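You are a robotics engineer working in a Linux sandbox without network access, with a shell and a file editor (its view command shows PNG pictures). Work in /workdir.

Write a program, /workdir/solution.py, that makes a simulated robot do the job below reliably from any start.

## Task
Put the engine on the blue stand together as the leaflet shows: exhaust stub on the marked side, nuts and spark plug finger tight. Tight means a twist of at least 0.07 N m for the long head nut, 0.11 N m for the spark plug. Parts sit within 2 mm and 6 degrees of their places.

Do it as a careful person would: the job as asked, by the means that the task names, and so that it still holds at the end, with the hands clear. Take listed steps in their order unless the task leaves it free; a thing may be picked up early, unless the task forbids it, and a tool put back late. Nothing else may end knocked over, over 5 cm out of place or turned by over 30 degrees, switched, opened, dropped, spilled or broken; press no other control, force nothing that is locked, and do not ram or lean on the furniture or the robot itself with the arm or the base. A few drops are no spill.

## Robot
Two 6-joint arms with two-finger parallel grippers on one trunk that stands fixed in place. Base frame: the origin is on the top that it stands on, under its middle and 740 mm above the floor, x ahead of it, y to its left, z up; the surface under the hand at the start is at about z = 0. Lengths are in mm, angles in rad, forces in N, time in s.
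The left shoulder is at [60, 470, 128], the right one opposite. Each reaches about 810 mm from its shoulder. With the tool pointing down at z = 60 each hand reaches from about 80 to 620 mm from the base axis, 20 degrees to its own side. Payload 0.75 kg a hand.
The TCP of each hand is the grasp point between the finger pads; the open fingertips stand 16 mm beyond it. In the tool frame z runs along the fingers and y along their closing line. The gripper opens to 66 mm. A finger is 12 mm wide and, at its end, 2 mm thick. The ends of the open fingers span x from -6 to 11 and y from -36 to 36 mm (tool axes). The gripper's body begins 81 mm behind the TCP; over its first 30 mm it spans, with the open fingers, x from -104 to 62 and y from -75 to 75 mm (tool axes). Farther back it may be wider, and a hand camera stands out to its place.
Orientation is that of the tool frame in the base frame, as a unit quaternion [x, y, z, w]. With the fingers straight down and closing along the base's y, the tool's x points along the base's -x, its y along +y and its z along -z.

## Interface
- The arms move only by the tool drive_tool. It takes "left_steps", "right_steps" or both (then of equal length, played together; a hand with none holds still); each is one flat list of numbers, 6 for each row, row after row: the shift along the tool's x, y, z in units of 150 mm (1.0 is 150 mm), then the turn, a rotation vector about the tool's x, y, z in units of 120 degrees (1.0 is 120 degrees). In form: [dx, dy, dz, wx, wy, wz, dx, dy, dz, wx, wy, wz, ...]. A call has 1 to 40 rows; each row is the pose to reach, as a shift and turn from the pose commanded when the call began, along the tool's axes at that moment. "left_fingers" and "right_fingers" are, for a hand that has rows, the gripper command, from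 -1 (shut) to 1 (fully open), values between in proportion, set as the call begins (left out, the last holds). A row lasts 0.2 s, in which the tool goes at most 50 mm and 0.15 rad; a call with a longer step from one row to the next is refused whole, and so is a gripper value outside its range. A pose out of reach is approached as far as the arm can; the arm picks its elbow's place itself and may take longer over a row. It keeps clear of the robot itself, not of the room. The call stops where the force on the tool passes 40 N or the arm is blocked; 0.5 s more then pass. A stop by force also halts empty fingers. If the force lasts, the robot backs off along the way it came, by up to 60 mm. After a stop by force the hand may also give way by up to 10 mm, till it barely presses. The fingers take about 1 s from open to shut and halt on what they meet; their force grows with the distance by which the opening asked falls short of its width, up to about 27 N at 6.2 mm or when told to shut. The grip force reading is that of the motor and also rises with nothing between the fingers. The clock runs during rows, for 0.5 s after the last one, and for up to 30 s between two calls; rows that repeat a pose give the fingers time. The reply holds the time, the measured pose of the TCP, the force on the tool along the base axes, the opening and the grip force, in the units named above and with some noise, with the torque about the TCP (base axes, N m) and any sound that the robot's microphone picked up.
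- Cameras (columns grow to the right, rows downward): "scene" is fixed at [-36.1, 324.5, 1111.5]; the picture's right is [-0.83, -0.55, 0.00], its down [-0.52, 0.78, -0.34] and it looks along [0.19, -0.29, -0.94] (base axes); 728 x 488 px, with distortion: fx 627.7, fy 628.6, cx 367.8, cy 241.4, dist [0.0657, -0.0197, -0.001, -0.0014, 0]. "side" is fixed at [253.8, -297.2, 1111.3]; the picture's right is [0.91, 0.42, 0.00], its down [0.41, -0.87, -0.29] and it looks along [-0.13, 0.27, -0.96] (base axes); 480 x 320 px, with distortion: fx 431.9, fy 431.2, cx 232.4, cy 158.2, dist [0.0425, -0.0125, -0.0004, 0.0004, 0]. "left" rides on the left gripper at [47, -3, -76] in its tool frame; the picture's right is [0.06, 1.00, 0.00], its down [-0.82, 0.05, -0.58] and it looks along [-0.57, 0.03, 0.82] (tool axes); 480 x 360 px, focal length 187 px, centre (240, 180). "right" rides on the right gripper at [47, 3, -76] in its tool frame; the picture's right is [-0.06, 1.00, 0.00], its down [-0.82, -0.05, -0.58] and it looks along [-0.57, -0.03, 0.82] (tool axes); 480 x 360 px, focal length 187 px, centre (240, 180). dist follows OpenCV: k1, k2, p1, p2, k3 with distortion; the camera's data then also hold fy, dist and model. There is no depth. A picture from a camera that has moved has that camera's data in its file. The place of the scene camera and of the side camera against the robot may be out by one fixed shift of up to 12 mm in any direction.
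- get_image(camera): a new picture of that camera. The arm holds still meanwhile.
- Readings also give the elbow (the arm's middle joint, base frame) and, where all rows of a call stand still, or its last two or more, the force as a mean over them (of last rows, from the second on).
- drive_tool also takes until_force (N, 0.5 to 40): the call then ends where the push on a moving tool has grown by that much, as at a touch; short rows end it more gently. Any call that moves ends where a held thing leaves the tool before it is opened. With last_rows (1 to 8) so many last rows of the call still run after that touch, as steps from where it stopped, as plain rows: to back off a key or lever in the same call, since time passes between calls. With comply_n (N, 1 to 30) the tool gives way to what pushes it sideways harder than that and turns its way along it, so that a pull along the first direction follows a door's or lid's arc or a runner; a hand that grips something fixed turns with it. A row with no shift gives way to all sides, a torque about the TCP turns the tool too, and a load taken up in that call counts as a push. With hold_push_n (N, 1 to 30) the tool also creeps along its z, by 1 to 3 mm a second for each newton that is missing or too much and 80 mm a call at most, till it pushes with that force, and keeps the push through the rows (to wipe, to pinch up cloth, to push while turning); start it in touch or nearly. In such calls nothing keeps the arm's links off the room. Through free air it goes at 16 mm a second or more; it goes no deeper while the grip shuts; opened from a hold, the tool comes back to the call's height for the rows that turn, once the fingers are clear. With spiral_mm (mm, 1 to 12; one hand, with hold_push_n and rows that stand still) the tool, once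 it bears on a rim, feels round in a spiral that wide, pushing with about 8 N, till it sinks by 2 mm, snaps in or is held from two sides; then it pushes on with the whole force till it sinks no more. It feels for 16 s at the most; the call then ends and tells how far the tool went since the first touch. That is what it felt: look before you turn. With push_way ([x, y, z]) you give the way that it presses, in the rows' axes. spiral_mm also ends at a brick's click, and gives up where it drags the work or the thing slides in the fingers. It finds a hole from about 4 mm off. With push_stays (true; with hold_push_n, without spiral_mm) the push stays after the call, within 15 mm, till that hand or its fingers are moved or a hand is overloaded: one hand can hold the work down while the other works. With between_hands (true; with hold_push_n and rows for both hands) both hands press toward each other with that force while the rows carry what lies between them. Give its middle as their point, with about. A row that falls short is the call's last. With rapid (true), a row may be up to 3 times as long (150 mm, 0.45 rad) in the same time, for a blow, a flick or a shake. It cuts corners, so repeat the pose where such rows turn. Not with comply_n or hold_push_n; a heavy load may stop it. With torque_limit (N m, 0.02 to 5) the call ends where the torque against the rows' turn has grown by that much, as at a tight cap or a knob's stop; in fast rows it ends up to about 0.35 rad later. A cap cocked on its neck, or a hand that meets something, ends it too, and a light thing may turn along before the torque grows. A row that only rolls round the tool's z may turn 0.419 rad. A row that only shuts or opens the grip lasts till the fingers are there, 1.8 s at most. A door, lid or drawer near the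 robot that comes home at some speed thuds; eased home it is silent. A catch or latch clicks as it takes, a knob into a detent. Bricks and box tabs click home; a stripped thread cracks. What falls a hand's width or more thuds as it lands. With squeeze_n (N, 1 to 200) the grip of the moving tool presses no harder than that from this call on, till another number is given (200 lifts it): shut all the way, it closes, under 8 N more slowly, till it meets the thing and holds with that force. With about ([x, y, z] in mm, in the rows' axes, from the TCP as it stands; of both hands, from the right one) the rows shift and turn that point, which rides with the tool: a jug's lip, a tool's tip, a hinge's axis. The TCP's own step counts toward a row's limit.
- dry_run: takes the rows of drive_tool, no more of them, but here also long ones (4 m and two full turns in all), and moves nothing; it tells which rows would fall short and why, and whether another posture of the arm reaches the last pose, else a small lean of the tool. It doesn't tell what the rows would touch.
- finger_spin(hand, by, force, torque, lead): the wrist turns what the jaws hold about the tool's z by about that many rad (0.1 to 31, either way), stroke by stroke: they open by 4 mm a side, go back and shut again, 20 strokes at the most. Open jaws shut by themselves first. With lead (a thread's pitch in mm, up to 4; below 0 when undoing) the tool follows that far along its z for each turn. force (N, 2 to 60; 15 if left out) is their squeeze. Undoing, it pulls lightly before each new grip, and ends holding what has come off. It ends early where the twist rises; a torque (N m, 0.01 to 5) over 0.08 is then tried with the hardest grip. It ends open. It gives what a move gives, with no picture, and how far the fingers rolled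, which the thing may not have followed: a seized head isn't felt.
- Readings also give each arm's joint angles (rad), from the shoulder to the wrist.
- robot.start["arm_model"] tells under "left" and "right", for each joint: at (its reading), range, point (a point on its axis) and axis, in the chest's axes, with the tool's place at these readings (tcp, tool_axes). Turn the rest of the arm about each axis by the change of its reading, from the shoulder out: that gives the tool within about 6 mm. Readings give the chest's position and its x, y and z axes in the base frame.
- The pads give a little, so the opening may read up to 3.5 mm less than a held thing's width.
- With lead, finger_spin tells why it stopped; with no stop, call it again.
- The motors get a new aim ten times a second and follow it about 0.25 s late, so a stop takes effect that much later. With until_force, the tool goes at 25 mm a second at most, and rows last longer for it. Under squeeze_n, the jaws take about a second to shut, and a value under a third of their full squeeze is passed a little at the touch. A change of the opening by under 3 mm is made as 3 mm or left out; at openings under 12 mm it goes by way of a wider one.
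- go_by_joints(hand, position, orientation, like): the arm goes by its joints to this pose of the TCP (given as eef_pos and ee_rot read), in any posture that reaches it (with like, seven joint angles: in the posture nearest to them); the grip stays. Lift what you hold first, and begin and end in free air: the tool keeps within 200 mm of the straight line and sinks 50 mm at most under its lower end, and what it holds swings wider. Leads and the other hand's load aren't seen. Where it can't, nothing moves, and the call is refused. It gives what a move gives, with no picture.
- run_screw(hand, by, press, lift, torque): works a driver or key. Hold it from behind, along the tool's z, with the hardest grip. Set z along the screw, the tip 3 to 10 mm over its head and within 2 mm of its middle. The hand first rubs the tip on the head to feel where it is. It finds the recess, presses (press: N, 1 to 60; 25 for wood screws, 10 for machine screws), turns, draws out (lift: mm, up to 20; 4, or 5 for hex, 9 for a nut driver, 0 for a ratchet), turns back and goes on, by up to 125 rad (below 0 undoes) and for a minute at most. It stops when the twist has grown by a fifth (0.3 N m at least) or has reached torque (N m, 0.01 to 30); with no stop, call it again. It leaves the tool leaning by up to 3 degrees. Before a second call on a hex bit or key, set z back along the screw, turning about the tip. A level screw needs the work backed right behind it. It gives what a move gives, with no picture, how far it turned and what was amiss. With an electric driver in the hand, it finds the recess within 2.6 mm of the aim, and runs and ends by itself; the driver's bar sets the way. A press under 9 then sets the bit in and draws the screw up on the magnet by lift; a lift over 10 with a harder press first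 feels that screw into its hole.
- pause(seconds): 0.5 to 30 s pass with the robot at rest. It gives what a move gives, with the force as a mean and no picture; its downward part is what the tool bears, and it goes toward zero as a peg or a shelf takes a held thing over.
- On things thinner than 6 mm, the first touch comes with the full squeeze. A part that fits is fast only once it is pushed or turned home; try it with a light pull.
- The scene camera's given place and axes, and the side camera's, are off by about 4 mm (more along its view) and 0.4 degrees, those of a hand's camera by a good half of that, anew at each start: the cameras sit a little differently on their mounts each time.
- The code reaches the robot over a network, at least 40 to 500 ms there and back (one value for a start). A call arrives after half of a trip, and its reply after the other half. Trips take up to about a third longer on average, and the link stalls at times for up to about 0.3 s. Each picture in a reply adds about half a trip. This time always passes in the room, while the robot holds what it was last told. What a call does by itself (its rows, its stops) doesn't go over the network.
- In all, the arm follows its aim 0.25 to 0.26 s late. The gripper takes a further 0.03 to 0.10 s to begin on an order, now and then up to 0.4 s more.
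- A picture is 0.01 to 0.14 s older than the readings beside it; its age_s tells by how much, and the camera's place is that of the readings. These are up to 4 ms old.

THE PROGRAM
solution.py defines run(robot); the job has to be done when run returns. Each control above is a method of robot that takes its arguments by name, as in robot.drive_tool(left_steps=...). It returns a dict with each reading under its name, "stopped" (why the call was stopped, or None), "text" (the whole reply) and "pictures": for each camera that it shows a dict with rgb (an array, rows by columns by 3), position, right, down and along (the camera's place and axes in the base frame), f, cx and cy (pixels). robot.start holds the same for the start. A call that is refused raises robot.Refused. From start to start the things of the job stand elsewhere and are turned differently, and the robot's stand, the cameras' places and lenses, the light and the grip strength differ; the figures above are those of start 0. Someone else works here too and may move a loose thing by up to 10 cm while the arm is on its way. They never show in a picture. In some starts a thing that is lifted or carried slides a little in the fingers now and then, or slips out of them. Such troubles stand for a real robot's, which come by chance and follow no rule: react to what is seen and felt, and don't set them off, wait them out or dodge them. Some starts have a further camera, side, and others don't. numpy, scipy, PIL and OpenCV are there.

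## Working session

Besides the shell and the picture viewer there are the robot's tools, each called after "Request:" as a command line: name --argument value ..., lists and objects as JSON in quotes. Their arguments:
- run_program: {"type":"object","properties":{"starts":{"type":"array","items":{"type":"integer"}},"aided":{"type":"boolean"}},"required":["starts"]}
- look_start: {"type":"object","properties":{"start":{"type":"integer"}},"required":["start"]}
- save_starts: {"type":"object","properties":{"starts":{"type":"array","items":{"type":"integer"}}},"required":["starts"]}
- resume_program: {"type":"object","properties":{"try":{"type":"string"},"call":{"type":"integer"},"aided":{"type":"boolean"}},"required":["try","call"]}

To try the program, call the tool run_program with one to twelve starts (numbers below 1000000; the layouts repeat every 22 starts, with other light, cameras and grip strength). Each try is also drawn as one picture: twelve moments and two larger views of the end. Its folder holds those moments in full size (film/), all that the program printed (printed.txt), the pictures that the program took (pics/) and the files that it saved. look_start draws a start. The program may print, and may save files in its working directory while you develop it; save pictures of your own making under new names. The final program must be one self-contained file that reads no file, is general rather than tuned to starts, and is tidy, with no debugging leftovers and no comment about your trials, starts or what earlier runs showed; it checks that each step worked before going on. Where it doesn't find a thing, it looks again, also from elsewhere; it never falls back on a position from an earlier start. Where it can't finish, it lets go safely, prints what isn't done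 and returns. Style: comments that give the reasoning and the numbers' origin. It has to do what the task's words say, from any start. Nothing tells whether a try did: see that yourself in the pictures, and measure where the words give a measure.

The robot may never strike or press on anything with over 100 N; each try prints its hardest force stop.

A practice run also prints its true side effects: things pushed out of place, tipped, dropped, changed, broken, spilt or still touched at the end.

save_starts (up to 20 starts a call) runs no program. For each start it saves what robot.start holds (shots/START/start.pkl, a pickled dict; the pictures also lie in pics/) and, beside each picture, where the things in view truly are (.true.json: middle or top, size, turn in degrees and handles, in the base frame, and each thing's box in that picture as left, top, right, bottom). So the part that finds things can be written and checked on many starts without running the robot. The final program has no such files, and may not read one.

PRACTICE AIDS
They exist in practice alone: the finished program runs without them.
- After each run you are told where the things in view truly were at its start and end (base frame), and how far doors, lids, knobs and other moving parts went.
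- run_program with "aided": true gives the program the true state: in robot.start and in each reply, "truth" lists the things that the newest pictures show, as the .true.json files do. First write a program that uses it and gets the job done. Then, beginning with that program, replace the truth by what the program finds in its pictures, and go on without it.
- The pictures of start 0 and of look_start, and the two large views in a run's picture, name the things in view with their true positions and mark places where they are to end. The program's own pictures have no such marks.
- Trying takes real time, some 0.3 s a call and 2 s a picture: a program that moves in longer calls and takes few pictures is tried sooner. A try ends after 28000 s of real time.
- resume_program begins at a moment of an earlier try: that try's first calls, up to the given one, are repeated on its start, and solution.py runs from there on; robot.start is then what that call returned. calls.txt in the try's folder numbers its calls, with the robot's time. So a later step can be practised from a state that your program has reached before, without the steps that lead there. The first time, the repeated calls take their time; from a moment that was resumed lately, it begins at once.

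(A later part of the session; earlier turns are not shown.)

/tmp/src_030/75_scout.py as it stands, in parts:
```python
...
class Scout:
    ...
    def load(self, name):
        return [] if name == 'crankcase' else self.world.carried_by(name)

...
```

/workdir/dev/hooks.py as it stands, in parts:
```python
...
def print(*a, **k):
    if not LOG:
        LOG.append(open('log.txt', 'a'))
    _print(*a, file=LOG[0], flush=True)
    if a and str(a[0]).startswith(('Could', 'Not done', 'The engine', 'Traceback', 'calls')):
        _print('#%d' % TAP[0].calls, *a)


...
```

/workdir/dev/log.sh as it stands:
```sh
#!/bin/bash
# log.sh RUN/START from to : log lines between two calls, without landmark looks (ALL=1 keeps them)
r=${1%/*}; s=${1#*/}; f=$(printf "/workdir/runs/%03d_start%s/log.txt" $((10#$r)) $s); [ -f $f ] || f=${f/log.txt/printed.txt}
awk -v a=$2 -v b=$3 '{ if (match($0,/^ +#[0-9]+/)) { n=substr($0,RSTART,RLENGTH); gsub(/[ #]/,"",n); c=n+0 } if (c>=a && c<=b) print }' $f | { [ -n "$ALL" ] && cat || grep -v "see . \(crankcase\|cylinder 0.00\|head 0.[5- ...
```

Request:
run_program --starts '[110,111,112,115,117,119,122,124,125,126,129,130]'

```text
start 110: the program ran to its end; ended at 1439 s after 835 calls; force stops 0; side effects: none; picture: runs/030_start110/film.png
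truly, at the start (base frame, mm): base gasket middle [99.0, 252.0, 22.0], turned -100.0 degrees; cylinder middle [280.0, 133.0, 39.0], turned -79.0 degrees; head gasket middle [80.0, 149.0, 22.0], turned -100.0 degrees; cylinder head middle [206.0, 376.0, 11.0], turned -98.0 degrees; head washer middle [91.0, -152.0, 22.0], turned -70.0 degrees; head washer middle [108.0, -199.0, 22.0], turned -70.0 degrees; head washer middle [125.0, -246.0, 22.0], turned -70.0 degrees; head washer middle [141.0, -293.0, 22.0], turned -70.0 degrees; long head nut middle [138.0, -135.0, 22.0], turned -70.0 degrees; long head nut middle [155.0, -182.0, 22.0], turned -70.0 degrees; long head nut middle [172.0, -229.0, 22.0], turned -70.0 degrees; long head nut middle [188.0, -277.0, 22.0], turned -70.0 degrees; spark plug middle [89.0, -296.0, 52.0], turned -70.0 degrees; engine leaflet middle [512.0, 214.0, 133.0], turned -86.0 degrees
truly, at the end (base frame, mm): cylinder middle [195.0, 20.0, 148.0], turned -90.0 degrees; cylinder head middle [199.0, 20.0, 199.0], turned 89.0 degrees; head washer middle [224.0, -4.0, 211.0], turned -147.0 degrees; head washer middle [224.0, 44.0, 211.0], turned -160.0 degrees; head washer middle [176.0, -3.0, 211.0], turned -136.0 degrees; long head nut middle [224.0, 44.0, 221.0], turned 166.0 degrees; long head nut middle [176.0, -4.0, 221.0], turned -177.0 degrees; long head nut middle [176.0, 44.0, 221.0], turned 132.0 degrees; long head nut middle [224.0, -4.0, 221.0], turned 143.0 degrees; spark plug middle [199.0, 20.0, 234.0], turned -166.0 degrees; engine leaflet middle [512.0, 214.0, 133.0], turned -86.0 degrees
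#835 The engine is together.
#835 calls 835 robot s 1438.8 real s 2500 cpu 225 rss 223

start 111: the program ran to its end; ended at 1390 s after 836 calls; force stops 0; side effects: none; picture: runs/030_start111/film.png
truly, at the start (base frame, mm): dowel sleeve middle [-5.0, -169.0, 20.0], turned -71.0 degrees; dowel sleeve middle [12.0, -216.0, 20.0], turned -71.0 degrees; base gasket middle [76.0, 259.0, 22.0], turned -107.0 degrees; cylinder middle [208.0, 195.0, 39.0], turned -75.0 degrees; head gasket middle [45.0, 160.0, 22.0], turned -107.0 degrees; cylinder head middle [242.0, 375.0, 11.0], turned -90.0 degrees; head washer middle [42.0, -152.0, 22.0], turned -71.0 degrees; head washer middle [59.0, -199.0, 22.0], turned -71.0 degrees; head washer middle [75.0, -246.0, 22.0], turned -71.0 degrees; head washer middle [92.0, -294.0, 22.0], turned -71.0 degrees; long head nut middle [90.0, -135.0, 22.0], turned -71.0 degrees; long head nut middle [106.0, -183.0, 22.0], turned -71.0 degrees; long head nut middle [123.0, -230.0, 22.0], turned -71.0 degrees; long head nut middle [139.0, -277.0, 22.0], turned -71.0 degrees; spark plug middle [40.0, -296.0, 52.0], turned -71.0 degrees; engine leaflet middle [462.0, 282.0, 133.0], turned -105.0 degrees
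truly, at the end (base frame, mm): cylinder middle [195.0, 20.0, 148.0], turned -90.0 degrees; cylinder head middle [201.0, 21.0, 199.0], turned -90.0 degrees; head washer middle [224.0, -3.0, 211.0], turned -157.0 degrees; head washer middle [224.0, 45.0, 211.0], turned -142.0 degrees; head washer middle [176.0, -3.0, 211.0], turned -171.0 degrees; long head nut middle [176.0, 44.0, 221.0], turned -146.0 degrees; long head nut middle [224.0, 44.0, 221.0], turned -152.0 degrees; long head nut middle [176.0, -4.0, 221.0], turned 178.0 degrees; long head nut middle [224.0, -4.0, 221.0], turned 177.0 degrees; spark plug middle [201.0, 21.0, 234.0], turned -176.0 degrees; engine leaflet middle [462.0, 282.0, 133.0], turned -105.0 degrees; engine parts board middle [69.0, -224.0, 14.0], turned -71.0 degrees
#733 Could not put on a plug: the hand was stopped on its way to the plug.
#836 The engine is together.
#836 calls 836 robot s 1390.4 real s 2492 cpu 260 rss 227

start 112: the program ran to its end; ended at 586 s after 269 calls; force stops 0; side effects: none; picture: runs/030_start112/film.png
truly, at the start (base frame, mm): dowel sleeve middle [108.0, -119.0, 20.0], turned -114.0 degrees; dowel sleeve middle [88.0, -165.0, 20.0], turned -114.0 degrees; base gasket middle [44.0, 230.0, 22.0], turned -85.0 degrees; cylinder middle [194.0, 194.0, 39.0], turned -65.0 degrees; head gasket middle [52.0, 127.0, 22.0], turned -85.0 degrees; cylinder head middle [226.0, 323.0, 11.0], turned -124.0 degrees; head washer middle [154.0, -139.0, 22.0], turned -114.0 degrees; head washer middle [134.0, -185.0, 22.0], turned -114.0 degrees; head washer middle [114.0, -231.0, 22.0], turned -114.0 degrees; head washer middle [94.0, -276.0, 22.0], turned -114.0 degrees; long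 head nut middle [199.0, -159.0, 22.0], turned -114.0 degrees; long head nut middle [179.0, -205.0, 22.0], turned -114.0 degrees; long head nut middle [159.0, -251.0, 22.0], turned -114.0 degrees; long head nut middle [139.0, -296.0, 22.0], turned -114.0 degrees; spark plug middle [54.0, -243.0, 52.0], turned -114.0 degrees; engine leaflet middle [439.0, 254.0, 133.0], turned -91.0 degrees
truly, at the end (base frame, mm): cylinder middle [195.0, 20.0, 148.0], turned -90.0 degrees; head gasket middle [200.0, 20.0, 188.0], turned 2.0 degrees; cylinder head middle [197.0, 14.0, 232.0], turned -90.0 degrees; head washer middle [152.0, -140.0, 22.0], turned -113.0 degrees; head washer middle [133.0, -186.0, 22.0], turned -113.0 degrees; head washer middle [113.0, -232.0, 22.0], turned -113.0 degrees; head washer middle [93.0, -278.0, 22.0], turned -113.0 degrees; long head nut middle [198.0, -160.0, 22.0], turned -113.0 degrees; long head nut middle [178.0, -205.0, 22.0], turned -113.0 degrees; long head nut middle [159.0, -251.0, 22.0], turned -113.0 degrees; long head nut middle [139.0, -297.0, 22.0], turned -113.0 degrees; spark plug middle [53.0, -245.0, 52.0], turned -113.0 degrees; engine leaflet middle [439.0, 254.0, 133.0], turned -91.0 degrees; engine parts board middle [127.0, -211.0, 14.0], turned -113.0 degrees
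#182 Could not put on a head: the head is not where it was.
#201 Could not find the head: the head is not where it was.
#222 Could not find the head: the head is not where it was.
#243 Could not find the head: the head is not where it was.
#264 Could not find the head: the head is not where it was.
#269 Not done: find the head; put on a head; put on a washer; put on a washer; put on a washer; put on a washer; put on a nut; put on a nut; put on a nut; put on a nut; tighten a nut; tighten a nut; tighten a nut; tighten a nut; put on a plug; tighten a plug.
#269 calls 269 robot s 585.8 real s 1166 cpu 209 rss 239

start 115: the program ran to its end; ended at 1694 s after 855 calls; force stops 0; side effects: none; picture: runs/030_start115/film.png
truly, at the start (base frame, mm): dowel sleeve middle [128.0, -98.0, 20.0], turned -97.0 degrees; dowel sleeve middle [121.0, -148.0, 20.0], turned -97.0 degrees; base gasket middle [85.0, 282.0, 22.0], turned -103.0 degrees; cylinder middle [216.0, 233.0, 39.0], turned -61.0 degrees; head gasket middle [62.0, 181.0, 22.0], turned -103.0 degrees; cylinder head middle [258.0, 378.0, 11.0], turned -94.0 degrees; head washer middle [178.0, -105.0, 22.0], turned -97.0 degrees; head washer middle [171.0, -154.0, 22.0], turned -97.0 degrees; head washer middle [165.0, -204.0, 22.0], turned -97.0 degrees; head washer middle [158.0, -253.0, 22.0], turned -97.0 degrees; long head nut middle [227.0, -111.0, 22.0], turned -97.0 degrees; long head nut middle [221.0, -161.0, 22.0], turned -97.0 degrees; long head nut middle [214.0, -210.0, 22.0], turned -97.0 degrees; long head nut middle [208.0, -260.0, 22.0], turned -97.0 degrees; spark plug middle [110.0, -232.0, 52.0], turned -97.0 degrees; engine leaflet middle [470.0, 279.0, 133.0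], turned -84.0 degrees
truly, at the end (base frame, mm): cylinder middle [195.0, 20.0, 148.0], turned -90.0 degrees; cylinder head middle [199.0, 21.0, 199.0], turned -91.0 degrees; head washer middle [224.0, 44.0, 211.0], turned -92.0 degrees; head washer middle [176.0, -3.0, 211.0], turned -20.0 degrees; head washer middle [176.0, 45.0, 211.0], turned -100.0 degrees; head washer middle [224.0, -4.0, 211.0], turned -164.0 degrees; long head nut middle [224.0, 44.0, 221.0], turned -59.0 degrees; long head nut middle [176.0, -4.0, 221.0], turned -61.0 degrees; long head nut middle [176.0, 44.0, 221.0], turned -128.0 degrees; long head nut middle [224.0, -4.0, 221.0], turned -136.0 degrees; spark plug middle [199.0, 21.0, 234.0], turned 154.0 degrees; engine leaflet middle [470.0, 279.0, 133.0], turned -84.0 degrees; engine parts board middle [170.0, -185.0, 14.0], turned -98.0 degrees
#195 Could not put on a head: the head is not where it was.
#855 The engine is together.
#855 calls 855 robot s 1693.9 real s 2838 cpu 288 rss 224

start 117: the program ran to its end; ended at 1395 s after 825 calls; force stops 0; side effects: none; picture: runs/030_start117/film.png
truly, at the start (base frame, mm): dowel sleeve middle [71.0, -165.0, 20.0], turned -84.0 degrees; dowel sleeve middle [76.0, -215.0, 20.0], turned -84.0 degrees; base gasket middle [86.0, 249.0, 22.0], turned -90.0 degrees; cylinder middle [229.0, 219.0, 39.0], turned -58.0 degrees; head gasket middle [86.0, 145.0, 22.0], turned -90.0 degrees; cylinder head middle [245.0, 354.0, 11.0], turned -82.0 degrees; head washer middle [120.0, -160.0, 22.0], turned -84.0 degrees; head washer middle [125.0, -210.0, 22.0], turned -84.0 degrees; head washer middle [130.0, -260.0, 22.0], turned -84.0 degrees; head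 washer middle [135.0, -309.0, 22.0], turned -84.0 degrees; long head nut middle [170.0, -155.0, 22.0], turned -84.0 degrees; long head nut middle [175.0, -205.0, 22.0], turned -84.0 degrees; long head nut middle [180.0, -255.0, 22.0], turned -84.0 degrees; long head nut middle [185.0, -304.0, 22.0], turned -84.0 degrees; spark plug middle [84.0, -299.0, 52.0], turned -84.0 degrees; engine leaflet middle [438.0, 243.0, 133.0], turned -86.0 degrees
truly, at the end (base frame, mm): cylinder middle [195.0, 20.0, 148.0], turned -91.0 degrees; cylinder head middle [199.0, 21.0, 199.0], turned -90.0 degrees; head washer middle [224.0, -4.0, 211.0], turned 160.0 degrees; head washer middle [175.0, -4.0, 211.0], turned -178.0 degrees; head washer middle [176.0, 44.0, 211.0], turned 149.0 degrees; head washer middle [224.0, 44.0, 211.0], turned 134.0 degrees; long head nut middle [176.0, -4.0, 221.0], turned 119.0 degrees; long head nut middle [224.0, 44.0, 221.0], turned 87.0 degrees; long head nut middle [176.0, 44.0, 221.0], turned 171.0 degrees; long head nut middle [224.0, -4.0, 221.0], turned 83.0 degrees; spark plug middle [199.0, 21.0, 234.0], turned 179.0 degrees; engine leaflet middle [438.0, 243.0, 133.0], turned -86.0 degrees; engine parts board middle [131.0, -238.0, 14.0], turned -84.0 degrees
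#85 Could not put on a base gasket: the head is not where it was.
#825 The engine is together.
#825 calls 825 robot s 1394.9 real s 2430 cpu 244 rss 231

start 119: the program ran to its end; ended at 1501 s after 810 calls; force stops 0; side effects: none; picture: runs/030_start119/film.png
truly, at the start (base frame, mm): dowel sleeve middle [87.0, -145.0, 20.0], turned -105.0 degrees; dowel sleeve middle [75.0, -193.0, 20.0], turned -105.0 degrees; base gasket middle [91.0, 254.0, 22.0], turned -105.0 degrees; cylinder middle [270.0, 212.0, 39.0], turned -68.0 degrees; head gasket middle [64.0, 154.0, 22.0], turned -105.0 degrees; cylinder head middle [217.0, 349.0, 11.0], turned -67.0 degrees; head washer middle [136.0, -158.0, 22.0], turned -105.0 degrees; head washer middle [123.0, -206.0, 22.0], turned -105.0 degrees; head washer middle [110.0, -254.0, 22.0], turned -105.0 degrees; head washer middle [98.0, -303.0, 22.0], turned -105.0 degrees; long head nut middle [184.0, -170.0, 22.0], turned -105.0 degrees; long head nut middle [171.0, -219.0, 22.0], turned -105.0 degrees; long head nut middle [159.0, -267.0, 22.0], turned -105.0 degrees; long head nut middle [146.0, -315.0, 22.0], turned -105.0 degrees; spark plug middle [53.0, -276.0, 52.0], turned -105.0 degrees; engine leaflet middle [451.0, 291.0, 133.0], turned -89.0 degrees
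truly, at the end (base frame, mm): cylinder middle [195.0, 20.0, 148.0], turned -90.0 degrees; cylinder head middle [199.0, 20.0, 199.0], turned -90.0 degrees; head washer middle [224.0, 45.0, 211.0], turned 105.0 degrees; head washer middle [176.0, -4.0, 211.0], turned 179.0 degrees; head washer middle [224.0, -4.0, 211.0], turned 96.0 degrees; long head nut middle [176.0, -4.0, 221.0], turned 133.0 degrees; long head nut middle [224.0, 44.0, 221.0], turned 100.0 degrees; long head nut middle [176.0, 44.0, 221.0], turned 174.0 degrees; long head nut middle [224.0, -4.0, 221.0], turned 130.0 degrees; spark plug middle [199.0, 20.0, 234.0], turned -165.0 degrees; engine leaflet middle [451.0, 291.0, 133.0], turned -89.0 degrees; engine parts board middle [117.0, -235.0, 14.0], turned -105.0 degrees
#810 The engine is together.
#810 calls 810 robot s 1500.7 real s 2539 cpu 243 rss 224

start 122: the program ran to its end; ended at 919 s after 483 calls; force stops 0; side effects: none; picture: runs/030_start122/film.png
truly, at the start (base frame, mm): dowel sleeve middle [103.0, -118.0, 20.0], turned -74.0 degrees; dowel sleeve middle [116.0, -166.0, 20.0], turned -74.0 degrees; base gasket middle [15.0, 292.0, 22.0], turned -92.0 degrees; cylinder middle [256.0, 237.0, 39.0], turned -85.0 degrees; head gasket middle [12.0, 188.0, 22.0], turned -92.0 degrees; cylinder head middle [246.0, 357.0, 11.0], turned -68.0 degrees; head washer middle [151.0, -104.0, 22.0], turned -74.0 degrees; head washer middle [165.0, -152.0, 22.0], turned -74.0 degrees; head washer middle [178.0, -200.0, 22.0], turned -74.0 degrees; head washer middle [192.0, -248.0, 22.0], turned -74.0 degrees; long head nut middle [199.0, -91.0, 22.0], turned -74.0 degrees; long head nut middle [213.0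, -139.0, 22.0], turned -74.0 degrees; long head nut middle [226.0, -187.0, 22.0], turned -74.0 degrees; long head nut middle [240.0, -235.0, 22.0], turned -74.0 degrees; spark plug middle [140.0, -248.0, 52.0], turned -74.0 degrees; engine parts board middle [176.0, -175.0, 14.0], turned -74.0 degrees
truly, at the end (base frame, mm): cylinder middle [195.0, 20.0, 148.0], turned -91.0 degrees; cylinder head middle [201.0, 20.0, 199.0], turned -90.0 degrees; head washer middle [224.0, 44.0, 211.0], turned -158.0 degrees; head washer middle [176.0, -4.0, 211.0], turned -110.0 degrees; head washer middle [176.0, 44.0, 211.0], turned -143.0 degrees; head washer middle [224.0, -4.0, 211.0], turned 161.0 degrees; long head nut middle [171.0, -75.0, 18.0], turned 153.0 degrees; long head nut middle [224.0, 44.0, 227.0], turned 180.0 degrees; long head nut middle [176.0, -4.0, 227.0], turned -150.0 degrees; long head nut middle [176.0, 44.0, 227.0], turned -165.0 degrees; spark plug middle [138.0, -251.0, 52.0], turned -74.0 degrees; engine parts board middle [174.0, -178.0, 14.0], turned -74.0 degrees; engine leaflet middle [533.0, 222.0, 133.0], turned -93.0 degrees
#88 Could not put on a base gasket: the hand was stopped on its way to the base gasket.
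#99 Could not put on a base gasket: the hand was stopped on its way to the base gasket.
#148 Could not put on a cylinder: the cylinder is not where it was.
#159 Could not find the cylinder: the leaflet is not where it was.
#456 Could not put on a nut: the nut is not where it was.
#473 Could not put on a nut: no hand reaches both the nut and its place.
#476 Could not put on a nut: no hand reaches both the nut and its place.
#479 Could not put on a nut: no hand reaches both the nut and its place.
#483 Not done: put on a nut; tighten a nut; tighten a nut; tighten a nut; tighten a nut; put on a plug; tighten a plug.
#483 calls 483 robot s 919.2 real s 1723 cpu 269 rss 237

start 124: the program ran to its end; ended at 1299 s after 807 calls; force stops 0; side effects: none; picture: runs/030_start124/film.png
truly, at the start (base frame, mm): base gasket middle [67.0, 250.0, 22.0], turned -110.0 degrees; cylinder middle [204.0, 133.0, 39.0], turned -114.0 degrees; head gasket middle [31.0, 152.0, 22.0], turned -110.0 degrees; cylinder head middle [188.0, 256.0, 11.0], turned -89.0 degrees; long head nut middle [219.0, -192.0, 22.0], turned -124.0 degrees; long head nut middle [191.0, -233.0, 22.0], turned -124.0 degrees; long head nut middle [163.0, -275.0, 22.0], turned -124.0 degrees; long head nut middle [136.0, -316.0, 22.0], turned -124.0 degrees; spark plug middle [61.0, -248.0, 52.0], turned -124.0 degrees; engine parts board middle [140.0, -229.0, 14.0], turned -124.0 degrees
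truly, at the end (base frame, mm): cylinder middle [195.0, -30.0, 148.0], turned -90.0 degrees; cylinder head middle [200.0, -30.0, 199.0], turned -90.0 degrees; head washer middle [224.0, -6.0, 211.0], turned -157.0 degrees; long head nut middle [224.0, -6.0, 221.0], turned 163.0 degrees; long head nut middle [176.0, -54.0, 221.0], turned 147.0 degrees; long head nut middle [176.0, -6.0, 221.0], turned 116.0 degrees; long head nut middle [224.0, -54.0, 221.0], turned 145.0 degrees; spark plug middle [200.0, -30.0, 234.0], turned -166.0 degrees; engine parts board middle [137.0, -236.0, 14.0], turned -125.0 degrees
#807 The engine is together.
#807 calls 807 robot s 1299.3 real s 2265 cpu 223 rss 223

start 125: the program ran to its end; ended at 1511 s after 854 calls; force stops 0; side effects: none; picture: runs/030_start125/film.png
truly, at the start (base frame, mm): dowel sleeve middle [148.0, -163.0, 20.0], turned -83.0 degrees; dowel sleeve middle [153.0, -213.0, 20.0], turned -83.0 degrees; base gasket middle [38.0, 302.0, 22.0], turned -104.0 degrees; cylinder middle [195.0, 232.0, 39.0], turned -67.0 degrees; head gasket middle [12.0, 201.0, 22.0], turned -104.0 degrees; cylinder head middle [269.0, 340.0, 11.0], turned -94.0 degrees; head washer middle [197.0, -157.0, 22.0], turned -83.0 degrees; head washer middle [203.0, -207.0, 22.0], turned -83.0 degrees; head washer middle [209.0, -257.0, 22.0], turned -83.0 degrees; head washer middle [215.0, -306.0, 22.0], turned -83.0 degrees; long head nut middle [247.0, -152.0, 22.0], turned -83.0 degrees; long head nut middle [253.0, -201.0, 22.0], turned -83.0 degrees; long head nut middle [259.0, -251.0, 22.0], turned -83.0 degrees; long head nut middle [264.0, -301.0, 22.0], turned -83.0 degrees; spark plug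 middle [163.0, -297.0, 52.0], turned -83.0 degrees; engine leaflet middle [471.0, 314.0, 133.0], turned -84.0 degrees
truly, at the end (base frame, mm): cylinder middle [195.0, 20.0, 148.0], turned -91.0 degrees; cylinder head middle [200.0, 21.0, 199.0], turned -90.0 degrees; head washer middle [224.0, 44.0, 211.0], turned -113.0 degrees; head washer middle [176.0, -4.0, 211.0], turned -70.0 degrees; head washer middle [176.0, 44.0, 211.0], turned -122.0 degrees; head washer middle [224.0, -4.0, 211.0], turned -180.0 degrees; long head nut middle [224.0, 44.0, 221.0], turned -154.0 degrees; long head nut middle [176.0, -4.0, 221.0], turned -108.0 degrees; long head nut middle [176.0, 44.0, 221.0], turned -127.0 degrees; long head nut middle [224.0, -4.0, 221.0], turned -141.0 degrees; spark plug middle [200.0, 21.0, 234.0], turned 149.0 degrees; engine leaflet middle [471.0, 314.0, 133.0], turned -84.0 degrees; engine parts board middle [205.0, -236.0, 14.0], turned -83.0 degrees
#119 Could not put on a cylinder: the cylinder is not where it was.
#854 The engine is together.
#854 calls 854 robot s 1511.2 real s 2616 cpu 243 rss 223

start 126: the program ran to its end; ended at 229 s after 110 calls; force stops 0; side effects: none; picture: runs/030_start126/film.png
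truly, at the start (base frame, mm): dowel sleeve middle [169.0, -213.0, 20.0], turned -77.0 degrees; dowel sleeve middle [181.0, -262.0, 20.0], turned -77.0 degrees; base gasket middle [48.0, 248.0, 22.0], turned -85.0 degrees; cylinder middle [188.0, 129.0, 39.0], turned -57.0 degrees; head gasket middle [57.0, 144.0, 22.0], turned -85.0 degrees; cylinder head middle [247.0, 281.0, 11.0], turned -99.0 degrees; head washer middle [218.0, -202.0, 22.0], turned -77.0 degrees; head washer middle [229.0, -250.0, 22.0], turned -77.0 degrees; head washer middle [241.0, -299.0, 22.0], turned -77.0 degrees; head washer middle [252.0, -348.0, 22.0], turned -77.0 degrees; long head nut middle [267.0, -190.0, 22.0], turned -77.0 degrees; long head nut middle [278.0, -239.0, 22.0], turned -77.0 degrees; long head nut middle [289.0, -288.0, 22.0], turned -77.0 degrees; long head nut middle [301.0, -336.0, 22.0], turned -77.0 degrees; spark plug middle [200.0, -345.0, 52.0], turned -77.0 degrees; engine parts board middle [240.0, -274.0, 14.0], turned -77.0 degrees
truly, at the end (base frame, mm): dowel sleeve middle [176.0, -56.0, 120.0], turned 19.0 degrees; dowel sleeve middle [224.0, -104.0, 120.0], turned -159.0 degrees; base gasket middle [48.0, 248.0, 22.0], turned -85.0 degrees; cylinder middle [188.0, 129.0, 39.0], turned -57.0 degrees; head gasket middle [57.0, 144.0, 22.0], turned -85.0 degrees; cylinder head middle [247.0, 281.0, 11.0], turned -99.0 degrees; head washer middle [216.0, -204.0, 22.0], turned -76.0 degrees; head washer middle [228.0, -252.0, 22.0], turned -76.0 degrees; head washer middle [240.0, -301.0, 22.0], turned -76.0 degrees; head washer middle [252.0, -349.0, 22.0], turned -76.0 degrees; long head nut middle [264.0, -192.0, 22.0], turned -76.0 degrees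; long head nut middle [276.0, -240.0, 22.0], turned -76.0 degrees; long head nut middle [288.0, -289.0, 22.0], turned -76.0 degrees; long head nut middle [300.0, -337.0, 22.0], turned -76.0 degrees; spark plug middle [200.0, -347.0, 52.0], turned -76.0 degrees; engine parts board middle [239.0, -275.0, 14.0], turned -76.0 degrees
#2 Could not find the leaflet: the cylinder is not where it was.
#5 Could not find the cylinder: the head is not where it was.
#96 Could not put on a base gasket: no hand reaches both the base gasket and its place.
#100 Could not put on a base gasket: no hand reaches both the base gasket and its place.
#103 Could not put on a base gasket: no hand reaches both the base gasket and its place.
#106 Could not put on a base gasket: no hand reaches both the base gasket and its place.
#110 Not done: put on a base gasket; put on a cylinder; put on a head gasket; put on a head; put on a washer; put on a washer; put on a washer; put on a washer; put on a nut; put on a nut; put on a nut; put on a nut; tighten a nut; tighten a nut; tighten a nut; tighten a nut; put on a plug; tighten a plug.
#110 calls 110 robot s 229.0 real s 690 cpu 132 rss 233

start 129: the program ran to its end; ended at 2574 s after 2067 calls; force stops 0; side effects: none; picture: runs/030_start129/film.png
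truly, at the start (base frame, mm): base gasket middle [17.0, 272.0, 22.0], turned -98.0 degrees; cylinder middle [165.0, 184.0, 39.0], turned -82.0 degrees; head gasket middle [2.0, 169.0, 22.0], turned -98.0 degrees; cylinder head middle [201.0, 296.0, 11.0], turned -95.0 degrees; head washer middle [75.0, -153.0, 22.0], turned -123.0 degrees; head washer middle [48.0, -195.0, 22.0], turned -123.0 degrees; head washer middle [21.0, -237.0, 22.0], turned -123.0 degrees; head washer middle [-6.0, -279.0, 22.0], turned -123.0 degrees; long head nut middle [117.0, -180.0, 22.0], turned -123.0 degrees; long head nut middle [90.0, -222.0, 22.0], turned -123.0 degrees; long head nut middle [63.0, -264.0, 22.0], turned -123.0 degrees; long head nut middle [36.0, -306.0, 22.0], turned -123.0 degrees; spark plug middle [-40.0, -240.0, 52.0], turned -123.0 degrees; engine leaflet middle [400.0, 309.0, 133.0], turned -82.0 degrees; engine parts board middle [39.0, -219.0, 14.0], turned -123.0 degrees
truly, at the end (base frame, mm): cylinder middle [145.0, -30.0, 148.0], turned -90.0 degrees; cylinder head middle [151.0, -30.0, 199.0], turned -90.0 degrees; head washer middle [126.0, -53.0, 211.0], turned -180.0 degrees; head washer middle [125.0, -6.0, 211.0], turned -166.0 degrees; long head nut middle [174.0, -6.0, 221.0], turned -151.0 degrees; long head nut middle [126.0, -54.0, 223.0], turned -38.0 degrees; long head nut middle [126.0, -6.0, 221.0], turned 160.0 degrees; long head nut middle [174.0, -54.0, 221.0], turned 146.0 degrees; spark plug middle [151.0, -30.0, 234.0], turned -164.0 degrees; engine leaflet middle [400.0, 309.0, 133.0], turned -82.0 degrees; engine parts board middle [36.0, -225.0, 14.0], turned -123.0 degrees
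#142 Could not put on a cylinder: the fingers did not get round the cylinder.
#174 Could not put on a cylinder: the cylinder is slipping.
#318 Could not put on a head: the head could not be lined up.
#1678 Could not tighten a nut: the nut did not come tight.
#2067 The engine is together.
#2067 calls 2067 robot s 2573.8 real s 4444 cpu 392 rss 223

start 130: the program ran to its end; ended at 1415 s after 829 calls; force stops 0; side effects: none; picture: runs/030_start130/film.png
truly, at the start (base frame, mm): dowel sleeve middle [134.0, -224.0, 20.0], turned -55.0 degrees; base gasket middle [67.0, 271.0, 22.0], turned -105.0 degrees; cylinder middle [190.0, 260.0, 39.0], turned -92.0 degrees; head gasket middle [40.0, 171.0, 22.0], turned -105.0 degrees; cylinder head middle [217.0, 395.0, 11.0], turned -104.0 degrees; head washer middle [147.0, -155.0, 22.0], turned -55.0 degrees; head washer middle [175.0, -196.0, 22.0], turned -55.0 degrees; head washer middle [203.0, -237.0, 22.0], turned -55.0 degrees; head washer middle [232.0, -278.0, 22.0], turned -55.0 degrees; long head nut middle [188.0, -126.0, 22.0], turned -55.0 degrees; long head nut middle [216.0, -167.0, 22.0], turned -55.0 degrees; long head nut middle [245.0, -209.0, 22.0], turned -55.0 degrees; long head nut middle [273.0, -250.0, 22.0], turned -55.0 degrees; spark plug middle [182.0, -294.0, 52.0], turned -55.0 degrees; engine leaflet middle [420.0, 313.0, 133.0], turned -95.0 degrees; engine parts board middle [193.0, -214.0, 14.0], turned -55.0 degrees
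truly, at the end (base frame, mm): cylinder middle [195.0, 21.0, 148.0], turned -90.0 degrees; cylinder head middle [200.0, 20.0, 199.0], turned -91.0 degrees; head washer middle [224.0, -4.0, 211.0], turned 156.0 degrees; head washer middle [176.0, -3.0, 211.0], turned 67.0 degrees; head washer middle [224.0, 44.0, 211.0], turned 42.0 degrees; long head nut middle [224.0, -4.0, 221.0], turned 159.0 degrees; long head nut middle [176.0, -4.0, 221.0], turned 69.0 degrees; long head nut middle [224.0, 44.0, 221.0], turned 44.0 degrees; long head nut middle [176.0, 44.0, 221.0], turned 51.0 degrees; spark plug middle [200.0, 20.0, 234.0], turned -166.0 degrees; engine leaflet middle [420.0, 313.0, 133.0], turned -95.0 degrees; engine parts board middle [192.0, -217.0, 14.0], turned -55.0 degrees
#829 The engine is together.
#829 calls 829 robot s 1414.8 real s 2563 cpu 263 rss 224
```

```bash
cd /workdir
head -40 runs/030_start126/log.txt | cut -c1-150 | grep -v "^ *File\|^    "; echo ======; dev/log.sh 30/112 160 202 | grep -v "see . \(board\|rest\)"
```

```text
   spot crankcase scene camera 0.69 [193. -86. 117.] 0
   spot board scene camera 0.65 [ 233. -279.   -3.] -77
   spot rest scene camera 0.41 [228. 219.  -0.] -98
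   spot rest side camera 0.7 [ 40. 189.   1.] -85
   spot cylinder scene camera 0.84 [183. 124.  -1.] -57
   spot head scene camera 0.47 [237. 274.   0.] -100
   spot head side camera 0.69 [234. 275.   1.] -100
   spot leaflet left camera 0.6 [477. 161.   0.] -90
   spot leaflet right camera 0.07 [ 345. -156.    0.] -77
   spot leaflet scene camera 0.55 [457. 130.  -0.] -92
   spot leaflet side camera 0.55 [ 7. 31. -1.] -90
   #0 see s crankcase 0.68 moved [ 0.82  0.57 -3.17  0.04 -0.35 -0.02]
   #0 see s board+ 0.64 moved [-0.45 -2.64 -1.02 -0.22 -0.01 -0.01]
   #0 see s rest+ 0.40 moved [0. 0. 0. 0. 0. 0.]
   #0 see s cylinder 0.85 moved [-1.52  2.03  0.23  0.05  0.03  0.05]
   #0 see s head 0.71 moved [-2.14  4.04  0.07  0.01  0.01  0.39]
   #0 see s crankcase 0.60 moved [-7.63  3.78  1.95  0.17 -0.08 -0.1 ]
   #0 see s board+ 0.38 moved [0. 0. 0. 0. 0. 0.]
   #0 see s rest+ 0.71 moved [ 1.61  2.79  0.42 -0.02  0.07  0.21]
   #0 see s cylinder 0.81 moved [ 2.83 -0.65 -0.21 -0.07  0.04  0.11]
   #0 see s head 0.68 moved [ 1.14 -0.26  0.04  0.06 -0.02  0.21]
== mark find leaflet call 0 t 0 real 329 cpu 68 16:32:53
   spot leaflet scene camera 0.72 [-168.   65.    0.] 90
   spot leaflet scene camera 0.72 [-89. 537.   0.] 107
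   spot leaflet scene camera 0.68 [-87. 543.   0.] 107
   spot leaflet scene camera 0.67 [-168.  195.   -0.] 90
   spot leaflet scene camera 0.59 [-71. 558.  -0.] 102
   spot leaflet side camera 0.75 [  332. -1029.     0.] 81
   spot leaflet side camera 0.73 [  357. -1061.    -0.] 84
   spot leaflet side camera 0.66 [  373. -1133.     0.] 76
   spot leaflet side camera 0.62 [-25. 426.  -0.] 88
   #2 see s crankcase 0.69 moved [-0.04 -0.06  0.08  0.   -0.05  0.  ]
   #2 see s board+ 0.64 moved [ 0.01  0.04 -0.08 -0.03 -0.01 -0.  ]
   #2 see s rest+ 0.25 moved [0. 0. 0. 0. 0. 0.]
   #2 see s cylinder 0.85 moved [-0.03  0.   -0.03 -0.    0.01 -0.02]
   #2 see s head 0.71 moved [-0.    0.03  0.    0.   -0.    0.  ]
   #2 see s leaflet 0.23 moved [0. 0. 0. 0. 0. 0.]
   #2 see s crankcase 0.60 moved [-0.14  0.11  0.12  0.   -0.01 -0.01]
   #2 see s board+ 0.38 moved [0. 0. 0. 0. 0. 0.]
   #2 see s rest+ 0.60 moved [-0.    0.01 -0.02  0.01  0.01 -0.01]
======
 #160 see l cylinder 0.39 moved [0. 0. 0. 0. 0. 0.]
 #160 see l head gasket 0.84 moved [0.02 -0.08 -0.01 0.18 -0.01 -0.05]
over [0.13 0.72 3.67]
 #161 t304 l n11 by [-0.36 -0.76 -9.63] miss [-0.74 0.26 -0.67] F [1.1 0. 0.7]
 #162 see l cylinder 0.34 moved [0. 0. 0. 0. 0. 0.]
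 #162 see l head gasket 0.83 moved [0.03 -0.02 -0.03 0.21 -0.04 0.01]
after [-0.85 0.36 -6.7] [1.1 0. 0.7]
 #163 t307 l n4 by [0.58 -0.14 -15.33] miss [-0.38 0.54 -0.07] F [-0.3 -0.9 0.9]
 #164 see l cylinder 0.40 moved [0.15 -0.28 -0.13 -0.08 -0.01 0.01]
 #164 see l head gasket 0.88 moved [0.07 -0.04 -0.15 -0.09 0.23 -0.18]
lower 12.549999999999997 [-0.17 0.73 12.43] [-0.3 -0.9 0.9]
 #165 t309 l fingers 21.5 -> 22.0 force 0.1 moved [-0.1 0.6 -1.]
 #166 see l cylinder 0.69 moved [0.05 -0.02 -0.08 -0.01 0. 0.06]
 #166 see l head gasket 0.83 moved [-0.17 -0.33 0.63 0.37 0.34 1.3]
 #167 t310 l n1 by [0.21 3.54 6.03] miss [0.29 0.06 1.87] F [-0.1 -1.1 -1.5]
 #168 t312 l n4 by [0.63 -0.14 33.21] miss [-0.13 0.34 1.09] F [0.3 -0.1 -1.5]
 #169 see l cylinder 0.79 moved [0.07 -0. -0.16 -0.01 -0. 0.04]
 #169 see l head gasket 0.81 moved [-0.02 -0. -0.09 0.11 0.07 -0.01]
clear [-0.17 -0.31 0.59] 0.8329919635023667
== mark fit head 5 call 169 t 312.1 real 739 cpu 96 16:39:26
plan head left crankcase drop 0.0 merit 3.80 tilt -0
 #170 t314 l fingers 37.6 -> 38.0 force 0.2 moved [2. 0.6 0.8]
 #172 t320 l n25 by [65.51 306.84 -134.52] miss [0.49 0.56 0.22] F [0.1 -0.5 2.]
 #174 t323 l n6 by [-1.52 -1.23 -59.89] miss [-1.68 -0.97 -0.01] F [0.7 -0.6 1.]
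 #176 t327 l n9 by [1.11 0.44 -19.92] miss [0.49 0.36 -0.08] F [-1.3 0.4 5.8]
take miss [-0.22 0.57 0.06]
 #178 t329 l fingers 0.0 -> 30.1 force 33.2 moved [0.5 0. -0.6]
 #180 t333 l n5 by [0.73 0.67 39.99] miss [-0.23 0.93 -2.39] F [-0.9 -0.6 -4.9]
 #182 drive_tool: {} stopped in row 16 (left hand): the held thing left the tool | 
 #182 t339 l n15 by [-35.81 -301.46 200.98] miss [-0.19 0.66 0.82] F [0.2 -0.5 -0.7]
Could not put on a head: the head is not where it was.
== trouble Lost('the head is not where it was') call 182 File "solution.py", line 2230, in g
 sure = Fitting(plan).run()

 #185 t340 l fingers 20.0 -> 20.0 force 0.0 moved [0.1 -0.6 -0.2]
== mark find head call 185 t 340.1 real 782 cpu 102 16:40:09
 #186 t343 l n5 by [33.47 -1.58 -0.67] miss [0.43 0.28 -2.63] F [-2.4 5.5 -2.6]
 #187 see l head 0.15 moved [0. 0. 0. 0. 0. 0.]
 confirm head crankcase [np.float64(0.1539598073745049)] [201.97 19.05 188.3]
 #188 t351 l n15 by [58.4 431.9 56.3] miss [-0.5 0. 4.5] F [2.3 -0.4 1.8]
 spot head scene camera 0.29 [286. 19. -0.] -173
 spot head side camera 0.26 [258. -498. -2.] -57
 #191 t363 r n15 by [-109.88 310.56 10.87] miss [-2.42 -1.46 -2.97] F [-1.1 -3.5 -2.9]
 spot head right camera 0.32 [238. 334. -0.] -119
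 #193 t370 r n15 by [114.2 -309.2 -8.4] miss [-0.2 -0.8 -1.4] F [3.7 -0.2 2.3]
 #194 t372 l n7 by [-54.14 -80.51 21.89] miss [-1.06 0.11 0.21] F [0.6 0.7 -2.7]
 spot head left camera 0.24 [181. 82. -0.] -82
 #196 t377 l n7 by [55.7 80.4 -26.6] miss [0.2 -1.1 -1.1] F [1.3 -0.8 1.4]
 #197 t380 r n8 by [-29.44 -3.43 23.42] miss [1.04 -0.17 -0.72] F [-2.8 0.4 -3.2]
 spot head right camera 0.15 [166. -294. -0.] -174
 #200 t392 r n35 by [-164.53 378.6 -11.46] miss [-0.77 -1.4 -1.44] F [-2.2 -5.7 -3.4]
 spot head right camera 0.22 [112. 139. 0.] -108
Could not find the head: the head is not where it was.
== trouble Lost('the head is not where it was') call 201 File "solution.py", line 2230, in g
 scout.search(name) if name in STANDING else scout.comb(name, self.lost[name])
```

```bash
cd /workdir; sed -n 41,75p runs/030_start126/log.txt | cut -c1-150 | grep -v "^ *File\|^    [a-z]\|see s \(crank\|board\)"; echo; ALL=1 dev/log.sh 30/112 176 182; echo;  ALL=1 dev/log.sh 30/115 188 215 | grep -v "see s\|crankcase"; python3 -c "
import pickle
for r,cs in (('112',(178,180,182)),('115',(191,193,195))):
  L=pickle.load(open(f'runs/030_start{r}/calls.pkl','rb'))
  for c,n,kw,rep in L:
    if cs[0]<=c<=cs[-1] and n!='get_image': print(r,c,len(kw['left_steps'])//6,rep['left_grip_width'],rep['left_grasp_force'],rep['left_eef_pos'],rep['left_contact_force'],rep['left_torque'],rep['stopped'],rep['text'][-150:].replace('\n',' ') if rep['stopped'] else '')
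"
```

```text
   #2 see s cylinder 0.00 moved [0. 0. 0. 0. 0. 0.]
Could not find the leaflet: the cylinder is not where it was.
== trouble Lost('the cylinder is not where it was') call 2   File "solution.py", line 2038, in find
    ~~~~~~~~~~~~^^^^^^
           ~~~~~~~~~~~~^^^^^^^

== mark find cylinder call 3 t 0 real 388 cpu 84 16:33:52
   spot cylinder scene camera 0.85 [181. 126.  -0.] -57
   #5 see s rest+ 0.26 moved [0. 0. 0. 0. 0. 0.]
   #5 see s cylinder 0.85 moved [ 0.11 -0.3  -0.05  0.    0.01 -0.05]
   #5 see s head 0.71 moved [-0.    0.01 -0.    0.   -0.   -0.  ]
   #5 see s leaflet 0.21 moved [0. 0. 0. 0. 0. 0.]
   #5 see s rest+ 0.64 moved [-0.01  0.01 -0.02  0.01  0.01 -0.01]
   #5 see s cylinder 0.00 moved [0. 0. 0. 0. 0. 0.]
   #5 see s head 0.00 moved [0. 0. 0. 0. 0. 0.]
Could not find the cylinder: the head is not where it was.
== trouble Lost('the head is not where it was') call 5   File "solution.py", line 2038, in find
    ~~~~~~~~~~~~^^^^^^
           ~~~~~~~~~~~~^^^^^^^

== mark find head call 6 t 0 real 400 cpu 88 16:34:03

 #176 t327 l n9 by [1.11 0.44 -19.92] miss [0.49 0.36 -0.08] F [-1.3 0.4 5.8]
 #177 see l head 0.83 moved [-0.05 -0.03 -0.02 -0.01 0.04 -0.05]
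take miss [-0.22 0.57 0.06]
 #178 t329 l fingers 0.0 -> 30.1 force 33.2 moved [0.5 0. -0.6]
 #179 see l head 0.82 moved [-0.95 1.12 0.02 0.02 0.16 0.53]
 #180 t333 l n5 by [0.73 0.67 39.99] miss [-0.23 0.93 -2.39] F [-0.9 -0.6 -4.9]
 #181 see l crankcase 0.00 moved [0. 0. 0. 0. 0. 0.]
 #181 see l cylinder 0.00 moved [0. 0. 0. 0. 0. 0.]
 #181 see l head 0.80 moved [-0.01 0.03 0.01 0.04 0.04 0.06]
 #182 drive_tool: {} stopped in row 16 (left hand): the held thing left the tool | 
 #182 t339 l n15 by [-35.81 -301.46 200.98] miss [-0.19 0.66 0.82] F [0.2 -0.5 -0.7]
Could not put on a head: the head is not where it was.
== trouble Lost('the head is not where it was') call 182 File "solution.py", line 2230, in g
 sure = Fitting(plan).run()


 #188 see l head 0.63 moved [0.39 0.26 0.21 0.05 -0.01 -0.15]
 #189 t390 l n9 by [0.62 -0.03 -20.13] miss [0.78 -0.47 -0.07] F [0.4 -0.2 1.8]
 #190 see l head 0.66 moved [0.13 -0. 0.01 -0.04 0.07 0.15]
take miss [0.97 0.27 0.04]
 #191 t393 l fingers 0.0 -> 30.4 force 31.9 moved [-0.1 0.1 -0.4]
 #192 see l head 0.65 moved [-0.11 -0.14 0.17 -0.13 0.45 -0.18]
 #193 t398 l n5 by [0.2 -0.04 39.63] miss [-0.4 0.64 -0.73] F [0. 0.7 -4.5]
 #194 see l cylinder 0.00 moved [0. 0. 0. 0. 0. 0.]
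 #194 see l head 0.65 moved [-0.03 0.07 -0.07 0.28 0.12 -0.09]
 #195 drive_tool: {} stopped in row 5 (left hand): the held thing left the tool | heard: thud
 #195 t401 l n18 by [-56.38 -358.04 201.51] miss [67.78 356.34 -50.91] F [0.3 1.4 -2.1]
Could not put on a head: the head is not where it was.
== trouble Lost('the head is not where it was') call 195 File "solution.py", line 2230, in g
 sure = Fitting(plan).run()

 #198 t403 l fingers 20.0 -> 20.0 force 0.1 moved [-0.4 0.1 0.2]
== mark find head call 198 t 403.3 real 941 cpu 134 16:42:46
 #200 t412 l n33 by [33.7 72. 103.4] miss [0.6 -1.4 -0.6] F [-2.8 -0.2 -1.8]
 spot head scene camera 0.72 [277. 375. 0.] -119
== mark fit head 5 call 202 t 411.9 real 965 cpu 143 16:43:10
 #203 t422 l fingers 37.6 -> 38.0 force 0.1 moved [0.8 1. 0.8]
 #205 t430 l n27 by [-21.09 -72.83 -213.19] miss [0.79 -0.17 1.39] F [1.7 1.2 0.7]
 #206 see l head 0.63 moved [-0.22 1.89 0.54 0.12 0.02 -0.26]
 #207 t433 l n7 by [0.54 -0.44 -60.56] miss [0.06 0.34 -2.84] F [-0.1 0.2 1.2]
 #208 see l head 0.68 moved [-0.14 0.3 0.22 0.04 0.03 -0.05]
 #209 t437 l n9 by [-0.12 -0.25 -16.96] miss [0.02 0.15 0.96] F [0.2 0.4 2.2]
 #210 see l head 0.69 moved [0.13 0.09 -0.28 -0.08 0.03 -0.15]
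take miss [-0.13 -0.26 -1.3]
 #211 t439 l fingers 0.0 -> 30.0 force 32.1 moved [0.3 -0.2 -0.5]
 #212 see l head 0.69 moved [-0.3 -0.28 -0.37 0.13 0.12 -0.5]
 #213 t444 l n5 by [0.19 -0.02 39.67] miss [-0.79 0.32 -0.47] F [-0.4 0.1 -5.3]
 #214 see l cylinder 0.00 moved [0. 0. 0. 0. 0. 0.]
 #214 see l head 0.70 moved [-0.03 0.03 -0.03 0.18 0.15 0.]
112 178 1 30.1 33.2 [243.3, 340.3, 31.5] [0.5, -0.7, 5.6] [-0.04, 0.07, -0.12] None 
112 180 6 30.1 32.9 [243.8, 341.9, 69.1] [-0.9, -0.6, -4.9] [-0.02, -0.06, 0.01] None 
112 182 16 0.0 25.6 [207.8, 41.1, 270.9] [0.2, -0.5, -0.7] [0.0, -0.02, -0.05] stopped in row 16 (left hand): the held thing left the tool; the commanded pose is now the measured one , 0.0, 0.0], [0.0, 1.0, 0.0], [0.0, 0.0, 1.0]] stopped in row 16 (left hand): the held thing left the tool; the commanded pose is now the measured one
115 191 1 30.4 31.9 [255.6, 398.4, 31.0] [-0.3, 0.7, 4.7] [0.01, 0.05, 0.06] None 
115 193 6 30.4 32.5 [255.4, 399.0, 69.9] [0.0, 0.7, -4.5] [0.01, -0.03, -0.05] None 
115 195 19 0.0 24.1 [266.8, 397.3, 220.5] [0.3, 1.4, -2.1] [-0.02, -0.03, -0.03] stopped in row 5 (left hand): the held thing left the tool; the commanded pose is now the measured one , [0.0, 1.0, 0.0], [0.0, 0.0, 1.0]] heard: thud stopped in row 5 (left hand): the held thing left the tool; the commanded pose is now the measured one
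```

```bash
cd /workdir; grep -H "replan" runs/030_*/log.txt runs/027_*/printed.txt | cut -c6-130 | sed 's/  */ /g'; echo; grep -H "drive_tool" runs/030_*/log.txt | grep -v "torque_limit\|until_force': 8" | sed 's/; the commanded pose[^|]*//' | cut -c15-230; echo; dev/log.sh 30/122 440 484 | grep -v "see . \(cyl\|head\)"
```

```text
030_start129/log.txt:replan [-3.6 -0.31 1.23 -2.28 11.1 1.35] 0.0
027_start15/printed.txt:replan [ 0.98 -0.16 1.34 -1.32 -6.65 0.03] 7.299999999999997
027_start18/printed.txt:replan [ 3.36 0.11 -1.1 1.29 -5.91 3.46] 0.0

111/log.txt:   #733 drive_tool: {} None | right hand out of reach, approached as far as the arm can: row 3 (row 3: the arm would meet the robot's body; short by 3.0 mm and 0.0 rad)
112/log.txt:   #182 drive_tool: {} stopped in row 16 (left hand): the held thing left the tool| 
115/log.txt:   #195 drive_tool: {} stopped in row 5 (left hand): the held thing left the tool| heard: thud
122/log.txt:   #88 drive_tool: {} None | left hand out of reach, approached as far as the arm can: row 8 (row 8: the arm would meet the robot's body; short by 4.0 mm and 0.0 rad)
122/log.txt:   #99 drive_tool: {} None | left hand out of reach, approached as far as the arm can: row 5 (row 5: the arm would meet the robot's body; short by 4.0 mm and 0.017 rad)
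122/log.txt:   #148 drive_tool: {} stopped in row 12 (left hand): the held thing left the tool| heard: thud
122/log.txt:   #456 drive_tool: {} stopped in row 8 (right hand): the held thing left the tool| heard: thud

 #440 see r nut 9 0.84 moved [0. 0.05 -0.05 -0.24 -0.03 0.45]
 #441 t848 r n1 by [0.7 -2.82 6.38] miss [-0.7 -1.38 1.52] F [-0.1 1. -1.6]
 #442 t850 r n2 by [-0.05 -0.03 14.42] miss [0.05 -0.77 -0.02] F [-1.5 -4.1 -2.9]
 #443 see r nut 9 0.83 moved [-0.04 0.02 -0.03 0.12 -0.1 0.18]
clear [0.03 -0.06 5.43] 0.8416929487401192
== mark fit nut 13 call 443 t 849.7 real 1635 cpu 254 16:54:05
plan nut 6 right crankcase drop 5.3 merit 3.69 tilt 10
 #444 t853 r fingers 21.0 -> 21.2 force 0.1 moved [0.4 0.2 0.4]
 #446 t860 r n29 by [24.85 -134.39 -151.19] miss [2.75 -0.61 -0.71] F [0.7 0.6 1.2]
 #447 see r nut 6 0.81 moved [0.08 0.18 -0.01 -0.01 0. 0.11]
 #448 t864 r n6 by [-1.51 0.64 -59.58] miss [-0.39 -0.34 0.78] F [-0.4 0.8 1.1]
 #449 see r nut 6 0.86 moved [0.03 0.05 0.03 -0.02 0.03 -0.03]
 #450 t867 r n8 by [0.33 0.32 -20.63] miss [-1.53 0.48 -0.27] F [0.3 1.5 1.7]
 #451 see r nut 6 0.82 moved [0.02 0.01 0.08 0.01 0.02 0.06]
take miss [1.37 -0.68 0.75]
 #452 t869 r fingers 0.0 -> 10.2 force 33.3 moved [-0.4 -0.1 -0.3]
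 #453 see r nut 6 0.85 moved [0.48 -0.87 0.68 0.21 -0.07 0.54]
 #454 t872 r n5 by [-0.15 0.04 40.15] miss [-0.45 0.56 1.35] F [1.6 -0.2 -2.4]
 #455 see r nut 6 0.71 moved [0.05 -0.06 -0.02 -0.18 -0.32 0.25]
 #456 drive_tool: {} stopped in row 8 (right hand): the held thing left the tool | heard: thud
 #456 t875 r n16 by [23.78 86.62 186.36] miss [-17.98 -74.52 27.34] F [-1.5 -1. -2.1]
Could not put on a nut: the nut is not where it was.
== trouble Lost('the nut is not where it was') call 456 File "solution.py", line 2230, in g
 sure = Fitting(plan).run()

 #459 t877 r fingers 20.0 -> 20.0 force 0.1 moved [0.1 0. 0.1]
== mark find nut 6 call 459 t 876.7 real 1671 cpu 259 16:54:41
 #461 t884 r n26 by [-9.08 -22.61 -188.8] miss [-0.52 -0.49 -2.5] F [1.6 2.6 -0.6]
 #462 see r nut 6 0.11 moved [0. 0. 0. 0. 0. 0.]
 confirm nut 6 board [np.float64(0.11279892126686819)] [192.81 -93.32 10.95]
 #463 t888 r n7 by [23.53 69.23 203.23] miss [-0.63 -1.13 -1.03] F [-1.4 -3.1 -3.6]
 #464 see r nut 6 0.01 moved [0. 0. 0. 0. 0. 0.]
 confirm nut 6 crankcase [np.float64(0.005335443224505322)] [220.31 -4.9 217.52]
 #465 t891 r n2 by [-30.53 -13.51 28.11] miss [1.03 -1.59 1.29] F [0.4 0.2 -1.8]
 #467 t896 r n7 by [5.62 -65.18 -192.02] miss [-0.32 -0.22 0.02] F [0.1 0.4 0.9]
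 suspect nut 6 0.67 [163.47 -74.08 5.5] 62.61244916326735 90.0
 #470 t905 r n23 by [11.74 25.09 -68.6] miss [-0.84 2.21 1.2] F [-1.5 -2.6 0.4]
 #471 see r nut 6 0.71 moved [0.44 -2.34 -10.41 -0.87 -0.45 0.39]
 confirm nut 6 bench [np.float64(0.7107471641478719)] [161.19 -83.45 5.4]
 #472 t909 r n8 by [-26.43 -16.6 -0.49] miss [0.63 -0. -0.11] F [1.7 3.4 -0.9]
 #473 see r nut 6 0.63 moved [-0.17 -0.66 1.61 0.2 -0.2 0.09]
 confirm nut 6 bench [np.float64(0.7107471641478719), np.float64(0.6298134405698144)] [162.27 -82.37 5.48]
== mark fit nut 13 call 473 t 908.7 real 1708 cpu 268 16:55:18
Could not put on a nut: no hand reaches both the nut and its place.
== trouble Trouble('no hand reaches both the nut and its place') call 473 File "solution.py", line 2079, in work

 #476 t911 r fingers 20.0 -> 20.0 force 0.0 moved [-0.1 -0.1 0.]
== mark fit nut 13 call 476 t 911.2 real 1712 cpu 268 16:55:22
Could not put on a nut: no hand reaches both the nut and its place.
== trouble Trouble('no hand reaches both the nut and its place') call 476 File "solution.py", line 2079, in work

 #479 t913 r fingers 20.0 -> 20.0 force 0.0 moved [0. 0. 0.]
== mark fit nut 13 call 479 t 913.2 real 1715 cpu 269 16:55:26
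Could not put on a nut: no hand reaches both the nut and its place.
== trouble Trouble('no hand reaches both the nut and its place') call 479 File "solution.py", line 2079, in work

 #482 t915 r fingers 20.0 -> 20.0 force 0.0 moved [0. -0. 0.1]
 #483 t919 r n15 by [93.6 -123.1 251.4] miss [-1.6 -0.6 0.8] F [-1. -0.4 -2.7]
Not done: put on a nut; tighten a nut; tighten a nut; tighten a nut; tighten a nut; put on a plug; tighten a plug.
calls 483 robot s 919.2 real s 1723 cpu 269 rss 237
```

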